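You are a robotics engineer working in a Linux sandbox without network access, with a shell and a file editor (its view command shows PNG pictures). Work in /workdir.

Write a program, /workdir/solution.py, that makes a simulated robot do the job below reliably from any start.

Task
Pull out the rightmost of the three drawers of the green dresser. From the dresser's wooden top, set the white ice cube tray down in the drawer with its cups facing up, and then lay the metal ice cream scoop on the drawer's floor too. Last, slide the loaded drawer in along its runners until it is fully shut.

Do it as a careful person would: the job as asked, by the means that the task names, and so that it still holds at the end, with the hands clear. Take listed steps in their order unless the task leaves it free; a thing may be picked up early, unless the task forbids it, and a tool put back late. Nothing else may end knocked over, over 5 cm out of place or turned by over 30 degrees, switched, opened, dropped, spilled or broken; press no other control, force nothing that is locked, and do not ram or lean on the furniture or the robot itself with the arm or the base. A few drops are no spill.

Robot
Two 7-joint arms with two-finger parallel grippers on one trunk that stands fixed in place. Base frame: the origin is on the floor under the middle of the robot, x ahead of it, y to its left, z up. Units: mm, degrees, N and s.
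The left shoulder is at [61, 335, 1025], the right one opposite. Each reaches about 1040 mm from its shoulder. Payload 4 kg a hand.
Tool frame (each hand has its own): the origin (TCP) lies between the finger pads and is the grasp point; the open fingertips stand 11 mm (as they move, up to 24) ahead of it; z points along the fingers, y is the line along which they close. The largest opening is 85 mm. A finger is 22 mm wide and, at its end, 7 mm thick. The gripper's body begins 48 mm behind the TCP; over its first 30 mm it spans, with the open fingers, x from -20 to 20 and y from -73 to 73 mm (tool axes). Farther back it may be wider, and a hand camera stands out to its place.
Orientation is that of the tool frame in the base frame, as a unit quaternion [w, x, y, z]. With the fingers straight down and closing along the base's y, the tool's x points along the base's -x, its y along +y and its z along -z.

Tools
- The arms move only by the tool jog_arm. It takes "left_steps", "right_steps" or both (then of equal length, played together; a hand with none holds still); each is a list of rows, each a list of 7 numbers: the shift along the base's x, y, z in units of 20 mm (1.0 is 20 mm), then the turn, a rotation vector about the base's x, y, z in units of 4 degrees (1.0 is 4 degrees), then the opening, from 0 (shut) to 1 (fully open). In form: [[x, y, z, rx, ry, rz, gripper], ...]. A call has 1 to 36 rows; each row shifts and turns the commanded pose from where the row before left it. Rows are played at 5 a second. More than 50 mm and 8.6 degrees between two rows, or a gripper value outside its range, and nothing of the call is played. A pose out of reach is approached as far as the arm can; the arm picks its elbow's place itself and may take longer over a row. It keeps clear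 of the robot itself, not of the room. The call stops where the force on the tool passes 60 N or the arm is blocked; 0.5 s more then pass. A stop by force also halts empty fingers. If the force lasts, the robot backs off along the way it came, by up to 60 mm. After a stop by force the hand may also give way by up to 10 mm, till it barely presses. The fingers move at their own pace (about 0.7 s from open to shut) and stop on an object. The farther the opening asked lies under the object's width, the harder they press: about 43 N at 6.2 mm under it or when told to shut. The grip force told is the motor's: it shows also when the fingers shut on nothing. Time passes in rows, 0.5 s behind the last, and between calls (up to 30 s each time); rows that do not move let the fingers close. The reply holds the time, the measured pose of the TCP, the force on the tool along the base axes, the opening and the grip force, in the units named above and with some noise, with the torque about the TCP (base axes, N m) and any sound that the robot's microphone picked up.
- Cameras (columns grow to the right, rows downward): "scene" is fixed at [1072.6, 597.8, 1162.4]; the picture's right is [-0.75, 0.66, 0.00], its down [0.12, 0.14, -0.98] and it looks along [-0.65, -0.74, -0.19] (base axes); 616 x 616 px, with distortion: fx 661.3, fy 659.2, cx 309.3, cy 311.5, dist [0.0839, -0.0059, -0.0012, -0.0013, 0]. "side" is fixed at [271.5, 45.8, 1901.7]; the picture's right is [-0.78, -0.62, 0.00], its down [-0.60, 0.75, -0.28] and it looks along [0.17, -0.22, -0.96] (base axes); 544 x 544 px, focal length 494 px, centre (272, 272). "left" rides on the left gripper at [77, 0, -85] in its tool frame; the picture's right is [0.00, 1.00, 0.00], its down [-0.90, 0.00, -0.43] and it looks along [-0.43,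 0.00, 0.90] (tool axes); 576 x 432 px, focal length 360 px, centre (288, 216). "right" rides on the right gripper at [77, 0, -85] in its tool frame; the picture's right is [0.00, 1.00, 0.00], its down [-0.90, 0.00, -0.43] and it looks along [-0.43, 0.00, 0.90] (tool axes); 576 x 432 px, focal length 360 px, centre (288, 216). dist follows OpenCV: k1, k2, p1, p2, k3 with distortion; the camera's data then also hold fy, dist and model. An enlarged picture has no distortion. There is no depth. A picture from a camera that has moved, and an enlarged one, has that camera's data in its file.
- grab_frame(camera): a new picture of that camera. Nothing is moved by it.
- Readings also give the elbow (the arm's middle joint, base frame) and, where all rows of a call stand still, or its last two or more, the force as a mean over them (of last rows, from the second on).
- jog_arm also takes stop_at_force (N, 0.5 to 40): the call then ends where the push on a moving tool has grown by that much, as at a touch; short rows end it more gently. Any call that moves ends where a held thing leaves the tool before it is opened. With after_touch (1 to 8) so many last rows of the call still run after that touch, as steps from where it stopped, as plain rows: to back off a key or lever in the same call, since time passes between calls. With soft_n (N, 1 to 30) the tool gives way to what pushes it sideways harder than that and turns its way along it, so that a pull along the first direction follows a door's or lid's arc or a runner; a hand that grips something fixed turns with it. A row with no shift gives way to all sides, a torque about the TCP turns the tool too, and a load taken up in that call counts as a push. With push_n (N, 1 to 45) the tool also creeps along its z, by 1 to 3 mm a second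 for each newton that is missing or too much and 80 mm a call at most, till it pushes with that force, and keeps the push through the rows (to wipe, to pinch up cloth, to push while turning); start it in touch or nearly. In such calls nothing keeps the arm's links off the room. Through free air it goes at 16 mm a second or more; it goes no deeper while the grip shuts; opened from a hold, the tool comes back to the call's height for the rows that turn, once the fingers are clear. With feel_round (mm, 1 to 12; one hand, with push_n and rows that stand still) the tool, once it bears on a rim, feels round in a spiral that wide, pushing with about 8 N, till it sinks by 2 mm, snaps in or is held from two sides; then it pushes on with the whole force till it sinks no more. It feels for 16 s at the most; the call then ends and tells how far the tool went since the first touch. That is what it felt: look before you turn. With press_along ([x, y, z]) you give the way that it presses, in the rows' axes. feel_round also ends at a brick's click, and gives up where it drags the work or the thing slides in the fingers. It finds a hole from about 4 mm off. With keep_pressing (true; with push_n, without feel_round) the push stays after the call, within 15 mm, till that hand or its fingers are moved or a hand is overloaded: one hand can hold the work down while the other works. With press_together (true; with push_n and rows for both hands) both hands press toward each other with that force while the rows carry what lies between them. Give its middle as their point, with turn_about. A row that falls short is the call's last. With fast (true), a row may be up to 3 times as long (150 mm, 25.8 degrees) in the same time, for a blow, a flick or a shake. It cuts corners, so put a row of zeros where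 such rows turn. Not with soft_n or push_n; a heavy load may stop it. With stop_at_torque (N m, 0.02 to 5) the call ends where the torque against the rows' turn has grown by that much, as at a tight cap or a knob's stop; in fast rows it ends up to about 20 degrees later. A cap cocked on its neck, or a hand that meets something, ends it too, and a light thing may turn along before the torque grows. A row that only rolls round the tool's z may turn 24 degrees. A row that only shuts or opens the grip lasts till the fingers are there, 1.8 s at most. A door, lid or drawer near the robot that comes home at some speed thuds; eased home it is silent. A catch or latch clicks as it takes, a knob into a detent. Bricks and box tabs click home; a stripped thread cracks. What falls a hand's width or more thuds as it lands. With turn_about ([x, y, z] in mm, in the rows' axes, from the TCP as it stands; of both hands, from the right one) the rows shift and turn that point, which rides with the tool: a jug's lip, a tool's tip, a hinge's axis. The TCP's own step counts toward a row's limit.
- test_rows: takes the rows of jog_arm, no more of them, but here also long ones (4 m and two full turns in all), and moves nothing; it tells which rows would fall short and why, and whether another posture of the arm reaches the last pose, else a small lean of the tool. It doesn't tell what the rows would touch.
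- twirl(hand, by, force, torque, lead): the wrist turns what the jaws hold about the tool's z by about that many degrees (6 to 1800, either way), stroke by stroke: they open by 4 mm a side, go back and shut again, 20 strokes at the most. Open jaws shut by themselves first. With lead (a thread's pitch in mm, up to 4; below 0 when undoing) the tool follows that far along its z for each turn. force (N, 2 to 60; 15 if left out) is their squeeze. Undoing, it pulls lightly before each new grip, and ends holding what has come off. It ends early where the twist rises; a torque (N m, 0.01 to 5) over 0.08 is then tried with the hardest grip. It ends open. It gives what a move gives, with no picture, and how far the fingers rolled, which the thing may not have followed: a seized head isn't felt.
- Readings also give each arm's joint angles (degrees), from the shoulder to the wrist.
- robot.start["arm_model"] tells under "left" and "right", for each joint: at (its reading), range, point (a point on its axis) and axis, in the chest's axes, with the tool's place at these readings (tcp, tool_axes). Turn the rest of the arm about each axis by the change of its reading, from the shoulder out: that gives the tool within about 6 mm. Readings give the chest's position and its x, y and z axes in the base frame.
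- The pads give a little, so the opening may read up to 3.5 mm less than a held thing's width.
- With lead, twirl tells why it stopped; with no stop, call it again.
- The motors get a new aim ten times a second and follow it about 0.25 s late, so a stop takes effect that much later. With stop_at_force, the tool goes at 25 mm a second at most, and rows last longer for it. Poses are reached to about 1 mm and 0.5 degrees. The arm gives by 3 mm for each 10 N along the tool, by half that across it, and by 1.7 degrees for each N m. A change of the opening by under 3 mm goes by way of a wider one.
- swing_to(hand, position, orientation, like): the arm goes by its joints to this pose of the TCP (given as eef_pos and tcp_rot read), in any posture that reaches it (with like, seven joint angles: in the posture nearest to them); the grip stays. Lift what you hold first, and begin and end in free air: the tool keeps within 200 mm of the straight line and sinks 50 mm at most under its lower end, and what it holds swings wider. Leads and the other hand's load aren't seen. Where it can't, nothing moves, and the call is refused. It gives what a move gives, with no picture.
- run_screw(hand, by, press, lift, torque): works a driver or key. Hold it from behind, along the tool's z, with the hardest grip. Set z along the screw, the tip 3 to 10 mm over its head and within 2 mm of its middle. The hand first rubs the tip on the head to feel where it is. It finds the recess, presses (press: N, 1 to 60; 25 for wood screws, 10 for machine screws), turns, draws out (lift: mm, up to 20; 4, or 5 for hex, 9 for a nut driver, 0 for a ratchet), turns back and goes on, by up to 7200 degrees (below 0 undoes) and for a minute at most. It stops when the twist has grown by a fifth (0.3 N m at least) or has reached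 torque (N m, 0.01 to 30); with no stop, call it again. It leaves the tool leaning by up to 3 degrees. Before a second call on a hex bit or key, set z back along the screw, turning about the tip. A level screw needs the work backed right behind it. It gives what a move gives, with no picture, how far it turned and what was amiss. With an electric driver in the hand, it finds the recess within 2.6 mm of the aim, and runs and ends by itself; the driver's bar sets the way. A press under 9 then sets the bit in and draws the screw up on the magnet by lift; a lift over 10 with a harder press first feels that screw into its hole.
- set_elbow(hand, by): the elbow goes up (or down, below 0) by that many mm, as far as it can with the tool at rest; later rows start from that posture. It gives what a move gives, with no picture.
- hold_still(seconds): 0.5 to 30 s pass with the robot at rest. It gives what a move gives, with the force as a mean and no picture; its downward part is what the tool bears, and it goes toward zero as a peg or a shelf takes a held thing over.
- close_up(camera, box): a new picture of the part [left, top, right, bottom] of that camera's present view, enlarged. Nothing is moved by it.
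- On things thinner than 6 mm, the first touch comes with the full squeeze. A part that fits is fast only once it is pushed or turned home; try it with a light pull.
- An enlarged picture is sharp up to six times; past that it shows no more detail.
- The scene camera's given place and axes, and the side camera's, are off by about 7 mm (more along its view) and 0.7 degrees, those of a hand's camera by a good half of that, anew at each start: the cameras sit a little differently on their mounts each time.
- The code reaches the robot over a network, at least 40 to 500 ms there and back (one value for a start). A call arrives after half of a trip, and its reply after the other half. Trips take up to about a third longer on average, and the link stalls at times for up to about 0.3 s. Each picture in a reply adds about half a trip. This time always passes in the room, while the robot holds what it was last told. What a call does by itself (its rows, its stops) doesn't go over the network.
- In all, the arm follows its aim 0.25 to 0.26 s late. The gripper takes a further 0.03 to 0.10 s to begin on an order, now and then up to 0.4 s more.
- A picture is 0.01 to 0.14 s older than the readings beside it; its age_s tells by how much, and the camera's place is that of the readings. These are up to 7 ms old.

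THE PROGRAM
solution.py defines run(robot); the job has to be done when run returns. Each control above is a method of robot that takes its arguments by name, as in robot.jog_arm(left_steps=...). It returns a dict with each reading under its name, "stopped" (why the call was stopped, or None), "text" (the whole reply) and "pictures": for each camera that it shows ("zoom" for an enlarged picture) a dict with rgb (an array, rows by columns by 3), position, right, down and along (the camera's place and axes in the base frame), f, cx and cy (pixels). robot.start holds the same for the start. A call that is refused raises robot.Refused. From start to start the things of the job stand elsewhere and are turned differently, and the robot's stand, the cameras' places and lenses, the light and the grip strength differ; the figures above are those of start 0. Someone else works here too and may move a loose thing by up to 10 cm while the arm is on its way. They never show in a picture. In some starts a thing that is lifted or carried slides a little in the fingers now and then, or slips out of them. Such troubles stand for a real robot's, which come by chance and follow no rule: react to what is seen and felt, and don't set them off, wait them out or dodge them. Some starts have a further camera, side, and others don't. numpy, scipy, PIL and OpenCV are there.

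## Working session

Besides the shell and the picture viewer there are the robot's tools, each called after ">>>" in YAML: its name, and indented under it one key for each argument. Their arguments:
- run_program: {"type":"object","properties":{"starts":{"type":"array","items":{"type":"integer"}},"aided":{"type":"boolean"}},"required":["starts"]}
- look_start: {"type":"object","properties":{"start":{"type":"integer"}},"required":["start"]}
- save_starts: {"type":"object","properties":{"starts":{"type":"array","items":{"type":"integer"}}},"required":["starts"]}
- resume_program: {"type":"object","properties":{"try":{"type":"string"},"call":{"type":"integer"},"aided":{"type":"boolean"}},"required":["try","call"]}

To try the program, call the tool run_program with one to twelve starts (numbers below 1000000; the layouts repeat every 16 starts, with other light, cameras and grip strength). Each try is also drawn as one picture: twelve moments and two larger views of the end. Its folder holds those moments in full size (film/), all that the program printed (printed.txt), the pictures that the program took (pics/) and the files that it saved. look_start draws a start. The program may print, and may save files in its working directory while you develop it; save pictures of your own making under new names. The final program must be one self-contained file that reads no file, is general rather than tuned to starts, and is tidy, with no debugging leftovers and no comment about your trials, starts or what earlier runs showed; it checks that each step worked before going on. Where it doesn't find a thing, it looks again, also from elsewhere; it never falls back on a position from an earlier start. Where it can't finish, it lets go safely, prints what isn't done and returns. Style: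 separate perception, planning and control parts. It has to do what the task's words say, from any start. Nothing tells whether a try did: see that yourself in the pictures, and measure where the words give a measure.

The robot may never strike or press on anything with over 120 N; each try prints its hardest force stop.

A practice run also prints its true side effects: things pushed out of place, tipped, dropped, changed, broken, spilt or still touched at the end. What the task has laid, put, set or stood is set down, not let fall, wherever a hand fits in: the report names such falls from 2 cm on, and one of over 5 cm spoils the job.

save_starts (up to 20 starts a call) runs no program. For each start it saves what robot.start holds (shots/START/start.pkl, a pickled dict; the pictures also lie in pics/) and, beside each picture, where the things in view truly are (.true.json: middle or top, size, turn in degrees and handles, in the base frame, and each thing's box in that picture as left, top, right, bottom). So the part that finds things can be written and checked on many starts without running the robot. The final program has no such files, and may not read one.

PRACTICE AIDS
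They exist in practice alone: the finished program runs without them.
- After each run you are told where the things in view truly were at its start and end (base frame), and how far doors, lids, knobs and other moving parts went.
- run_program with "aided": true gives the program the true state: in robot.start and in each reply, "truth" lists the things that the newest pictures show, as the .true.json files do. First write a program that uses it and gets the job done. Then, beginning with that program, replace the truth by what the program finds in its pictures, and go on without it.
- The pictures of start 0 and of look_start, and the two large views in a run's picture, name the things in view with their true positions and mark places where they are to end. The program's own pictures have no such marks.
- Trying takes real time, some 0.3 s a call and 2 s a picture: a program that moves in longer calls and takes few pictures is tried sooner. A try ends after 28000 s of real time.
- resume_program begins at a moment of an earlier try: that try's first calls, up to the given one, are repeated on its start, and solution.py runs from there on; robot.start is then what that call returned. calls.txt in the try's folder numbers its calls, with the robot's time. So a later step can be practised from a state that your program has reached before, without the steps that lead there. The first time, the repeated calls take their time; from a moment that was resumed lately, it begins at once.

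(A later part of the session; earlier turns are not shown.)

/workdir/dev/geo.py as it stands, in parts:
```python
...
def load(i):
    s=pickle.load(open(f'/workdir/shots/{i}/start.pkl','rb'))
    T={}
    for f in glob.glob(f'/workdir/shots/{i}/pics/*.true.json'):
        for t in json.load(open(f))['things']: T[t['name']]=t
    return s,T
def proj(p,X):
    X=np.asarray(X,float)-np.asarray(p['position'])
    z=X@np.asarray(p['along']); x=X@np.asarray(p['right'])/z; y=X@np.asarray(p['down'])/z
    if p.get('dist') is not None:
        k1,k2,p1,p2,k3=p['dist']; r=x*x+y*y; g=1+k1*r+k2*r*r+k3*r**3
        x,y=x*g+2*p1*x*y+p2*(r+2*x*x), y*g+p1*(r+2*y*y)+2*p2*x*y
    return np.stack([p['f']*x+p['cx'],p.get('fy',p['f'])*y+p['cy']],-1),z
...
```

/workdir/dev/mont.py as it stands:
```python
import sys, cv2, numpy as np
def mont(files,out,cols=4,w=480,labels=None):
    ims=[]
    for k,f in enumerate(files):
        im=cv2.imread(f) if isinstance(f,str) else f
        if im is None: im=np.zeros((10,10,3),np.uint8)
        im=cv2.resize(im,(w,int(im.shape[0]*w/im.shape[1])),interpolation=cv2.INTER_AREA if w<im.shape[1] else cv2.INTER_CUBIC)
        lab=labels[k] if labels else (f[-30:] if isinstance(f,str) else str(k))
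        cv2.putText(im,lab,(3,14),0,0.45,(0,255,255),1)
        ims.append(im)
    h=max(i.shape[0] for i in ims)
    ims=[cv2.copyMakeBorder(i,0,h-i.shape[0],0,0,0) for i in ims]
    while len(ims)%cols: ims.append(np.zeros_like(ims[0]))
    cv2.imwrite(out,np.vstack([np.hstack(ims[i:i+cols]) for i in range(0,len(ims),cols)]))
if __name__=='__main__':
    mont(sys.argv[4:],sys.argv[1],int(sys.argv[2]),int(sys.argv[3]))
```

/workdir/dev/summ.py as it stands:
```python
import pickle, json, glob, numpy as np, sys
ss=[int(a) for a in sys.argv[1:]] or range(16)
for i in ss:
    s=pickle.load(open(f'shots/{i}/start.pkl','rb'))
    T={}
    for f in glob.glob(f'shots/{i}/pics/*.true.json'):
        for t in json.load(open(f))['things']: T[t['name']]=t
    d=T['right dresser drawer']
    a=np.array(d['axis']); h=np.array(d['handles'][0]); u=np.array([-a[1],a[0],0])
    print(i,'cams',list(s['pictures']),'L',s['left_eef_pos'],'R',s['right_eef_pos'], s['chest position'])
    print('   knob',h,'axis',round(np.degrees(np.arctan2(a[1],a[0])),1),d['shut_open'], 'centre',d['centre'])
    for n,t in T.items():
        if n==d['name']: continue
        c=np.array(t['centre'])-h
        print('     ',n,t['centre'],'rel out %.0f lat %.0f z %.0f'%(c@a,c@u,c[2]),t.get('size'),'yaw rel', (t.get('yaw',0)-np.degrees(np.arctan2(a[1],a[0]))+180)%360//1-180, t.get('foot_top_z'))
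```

```bash
cd /workdir; R=$(ls -d runs/*|tail -1); cat $R/printed.txt | sed 's/pos \[[^]]*\] //' | cut -c1-100 | head -45;  python3 dev/mont.py dev/o.png 3 500 $(ls $R/pics/*right.png | tail -30|head -6)
```

```text
##### -20 0 0 3
move err [ 0.  -1.1 -0.6] 0.0 F [0.2, -0.1, 0.6] w 50.0 
     == before [721.0, -211.0, 933.0] 75.0 0 [920.0, 946.0]
plan right 30 (-1, 1, 1) [-168.4  -60.1 -137.8   15.1  -37.8  108.3   74.1] 1
move err [-0.4  0.7  0.1] 0.3 F [-0.3, -0.5, -0.9] w 50.0 
grip F [-0.1, -0.5, -0.3] w 26.7 
     == gripped [721.0, -211.0, 933.0] 75.0 1 [920.0, 946.0]
move err [ 0.4  0.  -0.8] 0.4 F [0.4, -0.1, -1.8] w 26.7 
     == lifted [721.0, -212.0, 971.0] 75.0 1 [957.0, 985.0]
still F [-0.9, -0.1, -1.6] w 26.7 
     == shaken [742.0, -213.0, 971.0] 75.0 1 [957.0, 985.0]
move err [20.2 -0.3  4.3] 0.4 F [-1.3, 1.1, 0.2] w 26.7 stopped in row 9 (right hand): the force on 
grip F [-0.3, -0.4, 0.0] w 49.9 
move err [ 1.  -0.1  0.3] 0.4 F [0.0, -0.5, -0.4] w 49.9 
     == released [741.0, -213.0, 933.0] 75.0 1 [919.0, 946.0]
##### -45 0 0 3
move err [ -0.3   0.4 -16.1] 0.4 F [-0.8, 0.3, 0.3] w 49.9 
      | right hand out of reach, approached as far as the arm can: row 1 (row 1: joint 4 at its end 
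     == before [741.0, -213.0, 933.0] 75.0 1 [919.0, 946.0]
no plan right 0
##### 0 0 0 3
move err [ -0.4   0.6 -42.9] 0.3 F [0.6, -0.2, 0.1] w 49.9 
      | right hand out of reach, approached as far as the arm can: row 1 (row 1: joint 4, 6 at its e
     == before [741.0, -213.0, 933.0] 75.0 1 [919.0, 946.0]
no plan right 0
##### -25 40 0 8
move err [ -0.7   0.6 -71.8] 0.3 F [0.8, -0.6, -0.1] w 49.9 
      | right hand out of reach, approached as far as the arm can: row 1 (row 1: joint 4, 6 at its e
     == before [741.0, -213.0, 933.0] 75.0 1 [919.0, 946.0]
no plan right 0
##### -25 15 15 7
move err [  -0.9    0.6 -100.7] 0.3 F [-0.2, 0.5, -0.1] w 41.9 
      | right hand out of reach, approached as far as the arm can: row 1 (row 1: joint 4, 6 at its e
     == before [741.0, -213.0, 933.0] 75.0 1 [919.0, 946.0]
plan right 4 (-1, 1, -1) [-150.4  -55.1 -134.4   34.8  -17.1   89.4   69.1] 1
move err [-0.6 -0.7  1.7] 0.1 F [-0.2, 1.1, 2.6] w 41.9 
grip F [1.2, 0.5, 3.3] w 27.5 
     == gripped [739.0, -212.0, 933.0] 74.0 3 [919.0, 947.0]
move err [-0.9  0.2  0.4] 0.3 F [-0.3, -0.1, -0.9] w 27.5 
     == lifted [739.0, -212.0, 972.0] 74.0 3 [958.0, 986.0]
still F [-1.0, -0.6, -0.8] w 27.5 
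     == shaken [740.0, -213.0, 972.0] 74.0 3 [958.0, 987.0]
move err [0.2 0.8 5. ] 0.1 F [-0.7, 0.1, 0.6] w 27.5 stopped in row 9 (right hand): the force on the
grip F [-0.4, -0.2, 1.5] w 42.3 
move err [-1.3  0.3 -1.1] 0.2 F [0.7, 0.2, -0.7] w 42.3 
```

View /workdir/dev/o.png

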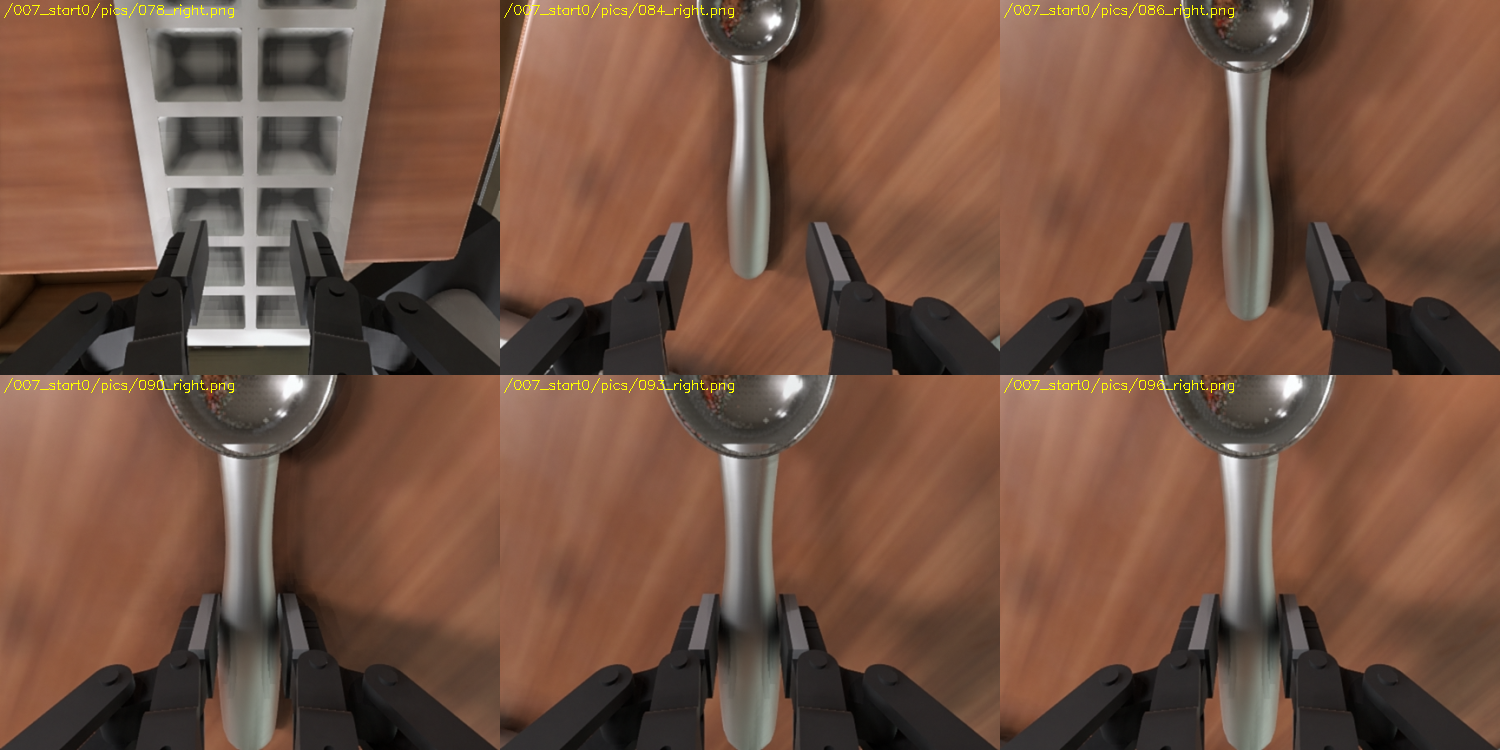

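>>> save_starts:
  starts: [16,17,18,19,20,21,22,23,24,25,26,27,28,29,30,31,32,33,34,35]

```text
shots/16: start.pkl, pics/000_scene.true.json, pics/000_right.true.json, pics/000_left.true.json, pics/000_side.true.json
shots/17: start.pkl, pics/000_scene.true.json, pics/000_right.true.json, pics/000_left.true.json, pics/000_side.true.json
shots/18: start.pkl, pics/000_scene.true.json, pics/000_right.true.json, pics/000_left.true.json, pics/000_side.true.json
shots/19: start.pkl, pics/000_scene.true.json, pics/000_right.true.json, pics/000_left.true.json, pics/000_side.true.json
shots/20: start.pkl, pics/000_scene.true.json, pics/000_right.true.json, pics/000_left.true.json, pics/000_side.true.json
shots/21: start.pkl, pics/000_scene.true.json, pics/000_right.true.json, pics/000_left.true.json, pics/000_side.true.json
shots/22: start.pkl, pics/000_scene.true.json, pics/000_right.true.json, pics/000_left.true.json, pics/000_side.true.json
shots/23: start.pkl, pics/000_scene.true.json, pics/000_right.true.json, pics/000_left.true.json, pics/000_side.true.json
shots/24: start.pkl, pics/000_scene.true.json, pics/000_right.true.json, pics/000_left.true.json, pics/000_side.true.json
shots/25: start.pkl, pics/000_scene.true.json, pics/000_right.true.json, pics/000_left.true.json, pics/000_side.true.json
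shots/26: start.pkl, pics/000_scene.true.json, pics/000_right.true.json, pics/000_left.true.json, pics/000_side.true.json
shots/27: start.pkl, pics/000_scene.true.json, pics/000_right.true.json, pics/000_left.true.json, pics/000_side.true.json
shots/28: start.pkl, pics/000_scene.true.json, pics/000_right.true.json, pics/000_left.true.json, pics/000_side.true.json
shots/29: start.pkl, pics/000_scene.true.json, pics/000_right.true.json, pics/000_left.true.json, pics/000_side.true.json
shots/30: start.pkl, pics/000_scene.true.json, pics/000_right.true.json, pics/000_left.true.json, pics/000_side.true.json
shots/31: start.pkl, pics/000_scene.true.json, pics/000_right.true.json, pics/000_left.true.json, pics/000_side.true.json
shots/32: start.pkl, pics/000_scene.true.json, pics/000_right.true.json, pics/000_left.true.json, pics/000_side.true.json
shots/33: start.pkl, pics/000_scene.true.json, pics/000_right.true.json, pics/000_left.true.json, pics/000_side.true.json
shots/34: start.pkl, pics/000_scene.true.json, pics/000_right.true.json, pics/000_left.true.json, pics/000_side.true.json
shots/35: start.pkl, pics/000_scene.true.json, pics/000_right.true.json, pics/000_left.true.json, pics/000_side.true.json
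```

>>> save_starts:
  starts: [1004,1005,1006,1007,1008,1009,1010,1011,1012,1013,1014,1015,1016,1017,1018,1019,500001,500002,500003,500004]

```text
shots/1004: start.pkl, pics/000_scene.true.json, pics/000_right.true.json, pics/000_left.true.json, pics/000_side.true.json
shots/1005: start.pkl, pics/000_scene.true.json, pics/000_right.true.json, pics/000_left.true.json, pics/000_side.true.json
shots/1006: start.pkl, pics/000_scene.true.json, pics/000_right.true.json, pics/000_left.true.json, pics/000_side.true.json
shots/1007: start.pkl, pics/000_scene.true.json, pics/000_right.true.json, pics/000_left.true.json, pics/000_side.true.json
shots/1008: start.pkl, pics/000_scene.true.json, pics/000_right.true.json, pics/000_left.true.json, pics/000_side.true.json
shots/1009: start.pkl, pics/000_scene.true.json, pics/000_right.true.json, pics/000_left.true.json, pics/000_side.true.json
shots/1010: start.pkl, pics/000_scene.true.json, pics/000_right.true.json, pics/000_left.true.json, pics/000_side.true.json
shots/1011: start.pkl, pics/000_scene.true.json, pics/000_right.true.json, pics/000_left.true.json, pics/000_side.true.json
shots/1012: start.pkl, pics/000_scene.true.json, pics/000_right.true.json, pics/000_left.true.json, pics/000_side.true.json
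shots/1013: start.pkl, pics/000_scene.true.json, pics/000_right.true.json, pics/000_left.true.json, pics/000_side.true.json
shots/1014: start.pkl, pics/000_scene.true.json, pics/000_right.true.json, pics/000_left.true.json, pics/000_side.true.json
shots/1015: start.pkl, pics/000_scene.true.json, pics/000_right.true.json, pics/000_left.true.json, pics/000_side.true.json
shots/1016: start.pkl, pics/000_scene.true.json, pics/000_right.true.json, pics/000_left.true.json, pics/000_side.true.json
shots/1017: start.pkl, pics/000_scene.true.json, pics/000_right.true.json, pics/000_left.true.json, pics/000_side.true.json
shots/1018: start.pkl, pics/000_scene.true.json, pics/000_right.true.json, pics/000_left.true.json, pics/000_side.true.json
shots/1019: start.pkl, pics/000_scene.true.json, pics/000_right.true.json, pics/000_left.true.json, pics/000_side.true.json
shots/500001: start.pkl, pics/000_scene.true.json, pics/000_right.true.json, pics/000_left.true.json, pics/000_side.true.json
shots/500002: start.pkl, pics/000_scene.true.json, pics/000_right.true.json, pics/000_left.true.json, pics/000_side.true.json
shots/500003: start.pkl, pics/000_scene.true.json, pics/000_right.true.json, pics/000_left.true.json, pics/000_side.true.json
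shots/500004: start.pkl, pics/000_scene.true.json, pics/000_right.true.json, pics/000_left.true.json, pics/000_side.true.json
```

```bash
cd /workdir; python3 dev/summ.py 16 17 18 32 33 1008 1009 1010 500001 500002 | grep -v 'honey\|lid\|spoon' | cut -c1-150; python3 - <<'E'
import pickle,os
print([(i,len(pickle.load(open(f'/workdir/shots/{i}/start.pkl','rb'))['pictures'])) for i in sorted(map(int,os.listdir('/workdir/shots')))])
print({(p['f'],p['rgb'].shape) for i in os.listdir('/workdir/shots') for c,p in pickle.load(open(f'/workdir/shots/{i}/start.pkl','rb'))['pictures'].items() if c in('left','right')})
E
```

```text
16 cams ['scene', 'right', 'left', 'side'] L [543.1, 24.1, 1107.8] R [367.3, -400.7, 1170.3] [-0.3, 0.0, 1024.8]
   knob [ 547. -179.  760.] axis 135.0 [0.0, 280.0] centre [653.0, -285.0, 736.0]
      ice cube tray [565.0, -425.0, 936.0] rel out -187 lat 162 z 176 [270.0, 105.0, 32.0] yaw rel -2.0 [920.0, 952.0]
      ice cream scoop [721.0, -211.0, 933.0] rel out -146 lat -101 z 173 [190.0, 48.0, 26.0] yaw rel -60.0 [920.0, 946.0]
17 cams ['scene', 'right', 'left', 'side'] L [449.5, 97.9, 1130.5] R [323.4, -191.9, 1208.4] [0.0, -0.1, 1024.9]
   knob [511. -73. 760.] axis 135.0 [0.0, 280.0] centre [617.0, -179.0, 736.0]
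      ice cube tray [659.0, -284.0, 936.0] rel out -255 lat 45 z 176 [270.0, 105.0, 32.0] yaw rel 86.0 [920.0, 952.0]
      ice cream scoop [713.0, -11.0, 933.0] rel out -99 lat -187 z 173 [190.0, 48.0, 26.0] yaw rel 51.0 [920.0, 946.0]
18 cams ['scene', 'right', 'left', 'side'] L [368.1, 77.7, 1166.1] R [401.2, -224.9, 1173.9] [-0.1, -0.0, 1024.9]
   knob [ 476. -108.  760.] axis 135.0 [0.0, 280.0] centre [582.0, -214.0, 736.0]
      ice cube tray [583.0, -281.0, 936.0] rel out -199 lat 47 z 176 [270.0, 105.0, 32.0] yaw rel -91.0 [920.0, 952.0]
      ice cream scoop [617.0, -40.0, 933.0] rel out -52 lat -148 z 173 [190.0, 48.0, 26.0] yaw rel 79.0 [920.0, 946.0]
32 cams ['scene', 'right', 'left', 'side'] L [458.8, 33.1, 1150.0] R [401.0, -367.3, 1137.0] [0.1, -0.0, 1024.9]
   knob [ 547. -179.  760.] axis 135.0 [0.0, 280.0] centre [653.0, -285.0, 736.0]
      ice cube tray [565.0, -425.0, 936.0] rel out -187 lat 162 z 176 [270.0, 105.0, 32.0] yaw rel -2.0 [920.0, 952.0]
      ice cream scoop [721.0, -211.0, 933.0] rel out -146 lat -101 z 173 [190.0, 48.0, 26.0] yaw rel -60.0 [920.0, 946.0]
33 cams ['scene', 'right', 'left', 'side'] L [430.1, 162.3, 1108.0] R [335.9, -169.9, 1198.1] [-0.1, -0.1, 1024.7]
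   knob [511. -73. 760.] axis 135.0 [0.0, 280.0] centre [617.0, -179.0, 736.0]
      ice cube tray [659.0, -284.0, 936.0] rel out -255 lat 45 z 176 [270.0, 105.0, 32.0] yaw rel 86.0 [920.0, 952.0]
      ice cream scoop [713.0, -11.0, 933.0] rel out -99 lat -187 z 173 [190.0, 48.0, 26.0] yaw rel 51.0 [920.0, 946.0]
1008 cams ['scene', 'right', 'left', 'side'] L [542.1, 37.8, 1108.0] R [462.1, -423.9, 1108.4] [-0.1, 0.0, 1024.7]
   knob [ 547. -179.  760.] axis 135.0 [0.0, 280.0] centre [653.0, -285.0, 736.0]
      ice cube tray [565.0, -425.0, 936.0] rel out -187 lat 162 z 176 [270.0, 105.0, 32.0] yaw rel -2.0 [920.0, 952.0]
      ice cream scoop [720.0, -211.0, 933.0] rel out -146 lat -100 z 173 [190.0, 48.0, 26.0] yaw rel -61.0 [920.0, 946.0]
1009 cams ['scene', 'right', 'left', 'side'] L [439.3, 136.2, 1107.9] R [333.9, -173.1, 1181.2] [0.0, 0.1, 1024.8]
   knob [511. -73. 760.] axis 135.0 [0.0, 280.0] centre [617.0, -179.0, 736.0]
      ice cube tray [659.0, -284.0, 936.0] rel out -255 lat 45 z 176 [270.0, 105.0, 32.0] yaw rel 86.0 [920.0, 952.0]
      ice cream scoop [713.0, -11.0, 933.0] rel out -99 lat -187 z 173 [190.0, 48.0, 26.0] yaw rel 51.0 [920.0, 946.0]
1010 cams ['scene', 'right', 'left', 'side'] L [361.0, 106.8, 1181.9] R [362.5, -283.2, 1206.3] [-0.0, 0.1, 1024.7]
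   knob [ 476. -108.  760.] axis 135.0 [0.0, 280.0] centre [582.0, -214.0, 736.0]
      ice cube tray [583.0, -281.0, 936.0] rel out -199 lat 47 z 176 [270.0, 105.0, 32.0] yaw rel -91.0 [920.0, 952.0]
      ice cream scoop [617.0, -40.0, 933.0] rel out -52 lat -148 z 173 [190.0, 48.0, 26.0] yaw rel 79.0 [920.0, 946.0]
500001 cams ['scene', 'right', 'left', 'side'] L [363.1, 98.3, 1168.8] R [383.5, -254.1, 1162.3] [-0.0, -0.0, 1024.8]
   knob [511. -73. 760.] axis 135.0 [0.0, 280.0] centre [617.0, -179.0, 736.0]
      ice cube tray [659.0, -284.0, 936.0] rel out -255 lat 45 z 176 [270.0, 105.0, 32.0] yaw rel 86.0 [920.0, 952.0]
      ice cream scoop [713.0, -11.0, 933.0] rel out -99 lat -187 z 173 [190.0, 48.0, 26.0] yaw rel 51.0 [920.0, 946.0]
500002 cams ['scene', 'right', 'left', 'side'] L [367.3, 81.1, 1198.8] R [323.7, -191.3, 1215.4] [0.1, -0.2, 1024.7]
   knob [ 476. -108.  760.] axis 135.0 [0.0, 280.0] centre [582.0, -214.0, 736.0]
      ice cube tray [583.0, -281.0, 936.0] rel out -199 lat 47 z 176 [270.0, 105.0, 32.0] yaw rel -91.0 [920.0, 952.0]
      ice cream scoop [617.0, -40.0, 933.0] rel out -52 lat -148 z 173 [190.0, 48.0, 26.0] yaw rel 79.0 [920.0, 946.0]
[(0, 4), (1, 4), (2, 4), (3, 4), (4, 4), (5, 4), (6, 4), (7, 4), (8, 4), (9, 4), (10, 4), (11, 4), (12, 4), (13, 4), (14, 4), (15, 4), (16, 4), (17, 4), (18, 4), (19, 4), (20, 4), (21, 4), (22, 4), (23, 4), (24, 4), (25, 4), (26, 4), (27, 4), (28, 4), (29, 4), (30, 4), (31, 4), (32, 4), (33, 4), (34, 4), (35, 4), (1004, 4), (1005, 4), (1006, 4), (1007, 4), (1008, 4), (1009, 4), (1010, 4), (1011, 4), (1012, 4), (1013, 4), (1014, 4), (1015, 4), (1016, 4), (1017, 4), (1018, 4), (1019, 4), (500001, 4), (500002, 4), (500003, 4), (500004, 4)]
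{(359.6, (432, 576, 3))}
```

```bash
cd /workdir; cat > dev/t7.py <<'E'
import sys,os; sys.path.insert(0,'dev')
from geo import *; from mont import mont
from scipy.spatial.transform import Rotation
ims=[]
for i,h in ((4,'right'),(9,'right'),(14,'right'),(2,'right')):
    s,T=load(i); p=s['pictures'][h]; q=s[h+'_tcp_rot']; R=Rotation.from_quat([*q[1:],q[0]]).as_matrix(); t=np.array(s[h+'_eef_pos'])
    print(R.T@(p['position']-t), R.T@p['along'], s[h+'_gripper_width'])
    im=cv2.resize(np.clip(p['rgb'][...,::-1]**.6*9.5,0,255).astype('u1'),None,fx=3,fy=3,interpolation=cv2.INTER_CUBIC)
    for sg in (-1,1):
        c=[(x,y*sg,z) for x in (-11,11) for y in (42.5,49.5) for z in (11,-27)]
        for a in range(8):
            for b in range(a):
                if bin(a^b).count('1')==1:
                    for u in proj(p,np.linspace(c[a],c[b],12)@R.T+t)[0]*3: cv2.circle(im,(int(u[0]),int(u[1])),1,(0,255,255),-1)
    ims.append(np.hstack([im[780:,130:560],im[780:,1168:1598]]))
mont(ims,'dev/o.png',2,860)
E
python3 dev/t7.py
```

```text
[ 75.63224857  -0.2        -83.95143225] [-0.42879394  0.          0.90345939] 85.5
[ 75.8   0.9 -83.2] [-4.304e-01 -2.000e-04  9.026e-01] 85.2
[ 77.2   1.  -83.6] [-0.4295  0.0011  0.9031] 85.2
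[ 77.6   0.9 -83.1] [-0.4305 -0.0017  0.9026] 85.2
```

View /workdir/dev/o.png

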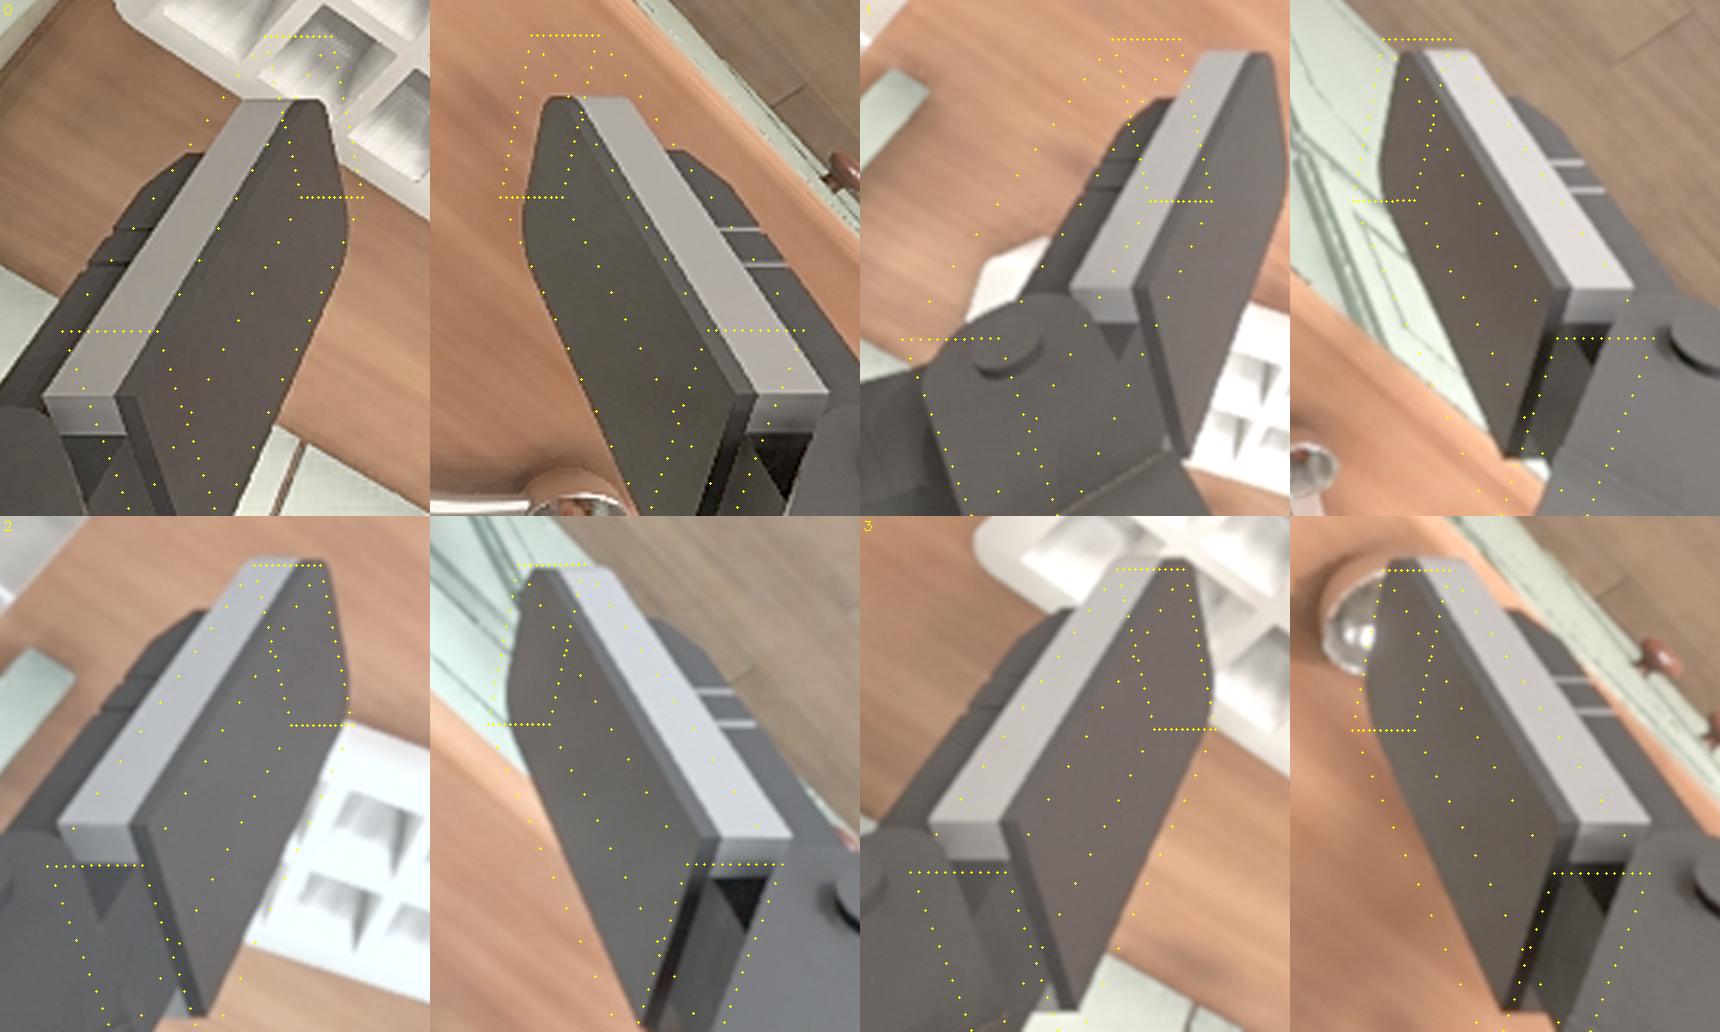

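```bash
cd /workdir; cat > dev/t8.py <<'E'
import sys,os; sys.path.insert(0,'dev')
from geo import *; from mont import mont
from scipy.spatial.transform import Rotation
from scipy.ndimage import map_coordinates
from scipy.optimize import least_squares
from itertools import product
np.set_printoptions(precision=2,suppress=True,linewidth=200)
def segs(m):
    y1,y2,z3,x4,zt,zt2,xf,yp=m
    return [((11,y1,-22),(11,y1,2)),((11,y2,-20),(11,y2,-4)),((x4,y1+1,z3),(x4,y2-1,z3)),((10,2,zt),(10,7,zt)),((-5,yp,zt2),(5,yp,zt2)),((xf,yp,-18),(xf,yp,2)),((11,y1+1,z3),(11,y2-1,z3)),((8,yp,z3),(-6,yp,z3))]
def pts(m,w,n=8):
    A=[];B=[]
    for sg in (-1,1):
        for a,b in segs(m):
            P=(np.linspace(a,b,n)+[0,w/2,0])*[1,sg,1]; A.append(P); B.append(P+(P[1]-P[0])*.1)
    return np.vstack(A),np.vstack(B)
data=[]
for i in sorted(map(int,os.listdir('shots'))):
    s,T=load(i)
    for h in ('left','right'):
        p=dict(s['pictures'][h]); q=s[h+'_tcp_rot']; R=Rotation.from_quat([*q[1:],q[0]]).as_matrix(); t=np.array(s[h+'_eef_pos'])
        p['position']=R.T@(p['position']-t)
        for k in ('right','down','along'): p[k]=R.T@p[k]
        p['L']=np.log(p['rgb'].astype('f4')+10); data.append((i,h,p,s[h+'_gripper_width']))
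def pr(p,P,c):
    c=np.asarray(c); Q=(P-p['position']-c[...,None,:3])
    if c.shape[-1]>3: Q=Q@Rotation.from_rotvec(c[3:],degrees=True).as_matrix()
    return proj(p,Q+p['position'])[0]
def samp(L,uv): return np.stack([map_coordinates(L[...,k],[uv[...,1]-.5,uv[...,0]-.5],order=1,mode='nearest') for k in range(3)],-1)
def nrm(p,A,B,c):
    t=pr(p,B,c)-pr(p,A,c); t/=np.linalg.norm(t,axis=-1,keepdims=True); return t[...,::-1]*[1,-1]
m=np.array([1.5,7.7,-26,6,10,11,-11,0]); C=[]
for i,h,p,w in data:
    A,B=pts(m,w,4); c=np.zeros(3); N=nrm(p,A,B,c)
    for span,n,d in ((13,13,4),(3,7,2),(1,5,1.2)):
        G=c+np.array(list(product(np.linspace(-span,span,n),repeat=3))); uv=pr(p,A,G); L=cv2.GaussianBlur(p['L'],(0,0),d/2)
        sc=np.minimum(np.linalg.norm(samp(L,uv+d*N)-samp(L,uv-d*N),axis=-1),.8).mean(1); c=G[sc.argmax()]
    C.append([*c,0,0,0])
C=np.array(C)
for it in range(4):
    obs=[]
    for (i,h,p,w),c in zip(data,C):
        A,B=pts(m,w); N=nrm(p,A,B,c); uv=pr(p,A,c); o=np.arange(-4,4.01,.1)[:,None,None]; L=cv2.GaussianBlur(p['L'],(0,0),.7)
        g=np.linalg.norm(samp(L,uv+(o+1)*N)-samp(L,uv+(o-1)*N),axis=-1); k=g.argmax(0)
        obs.append((uv+o[k,0]*N,N,np.minimum(g.max(0),.4)/.4*(k>0)*(k<80)))
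    def res(j,m,c):
        A,_=pts(m,data[j][3]); u,N,W=obs[j]; return ((pr(data[j][2],A,c)-u)*N).sum(1)*W
    from scipy.sparse import lil_matrix
    n=len(data); S=lil_matrix((n*134,8+6*n))
    for j in range(n): S[j*134:(j+1)*134,:8]=1; S[j*134:(j+1)*134,8+6*j:14+6*j]=1
    f=lambda v:np.concatenate([np.r_[res(j,v[:8],v[8+6*j:14+6*j]),v[8+6*j:14+6*j]/[4,4,4,.4,.4,.4]*.5] for j in range(n)])
    r=least_squares(f,np.r_[m,C.ravel()],jac_sparsity=S,loss='soft_l1',f_scale=.5,max_nfev=15); m=r.x[:8]; C=r.x[8:].reshape(-1,6)
    print(m,'mean',C.mean(0),'sd',C.std(0),'max',np.abs(C).max(0))
E=np.array([res(j,m,C[j]) for j in range(n)]); print('rms per edge',np.sqrt(np.median(E.reshape(n,2,8,8)**2,axis=(0,1,3)))); print('weight',np.array([o[2] for o in obs]).reshape(n,2,8,8).mean((0,1,3))); print('worst',np.sort(np.median(np.abs(E),1))[-8:])
tp=np.array([d[2]['position'] for d in data]); print('given sd',tp.std(0),'true sd',(tp+C[:,:3]).std(0), 'true mean',(tp+C[:,:3]).mean(0))
pickle.dump({(d[0],d[1]):c for d,c in zip(data,C)},open('dev/cal.pkl','wb'))
E
time python3 dev/t8.py
```

```text
[  1.7    6.97 -25.71   6.94   9.96  11.79 -10.87   0.21] mean [ 0.67  0.15 -1.2  -0.02  0.08 -0.01] sd [3.37 2.85 3.81 0.24 0.27 0.24] max [10.97  7.5  11.47  0.65  0.74  0.65]
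[  1.51   6.75 -25.72   6.99   9.78  11.63 -10.76   0.02] mean [ 0.39  0.13 -0.93 -0.03  0.07 -0.01] sd [3.35 2.84 3.79 0.25 0.28 0.24] max [10.49  7.52 11.16  0.72  0.74  0.6 ]
[  1.49   6.72 -25.72   7.     9.75  11.61 -10.76   0.01] mean [ 0.37  0.14 -0.9  -0.03  0.06 -0.01] sd [3.35 2.85 3.78 0.25 0.28 0.24] max [10.49  7.42 11.02  0.7   0.72  0.64]
[  1.48   6.71 -25.71   7.     9.75  11.61 -10.75  -0.01] mean [ 0.35  0.13 -0.87 -0.03  0.06 -0.01] sd [3.36 2.85 3.78 0.24 0.28 0.24] max [10.46  7.41 10.99  0.69  0.71  0.64]
rms per edge [0.19 0.11 0.15 0.29 0.21 0.2  0.11 0.19]
weight [1.   1.   0.99 0.84 0.99 0.99 0.99 0.99]
worst [0.21 0.21 0.21 0.21 0.24 0.25 0.29 0.29]
given sd [0.87 0.85 0.26] true sd [3.26 2.57 3.73] true mean [ 77.24   0.1  -84.22]
real	3m3.671s
user	3m9.373s
sys	0m2.642s
```

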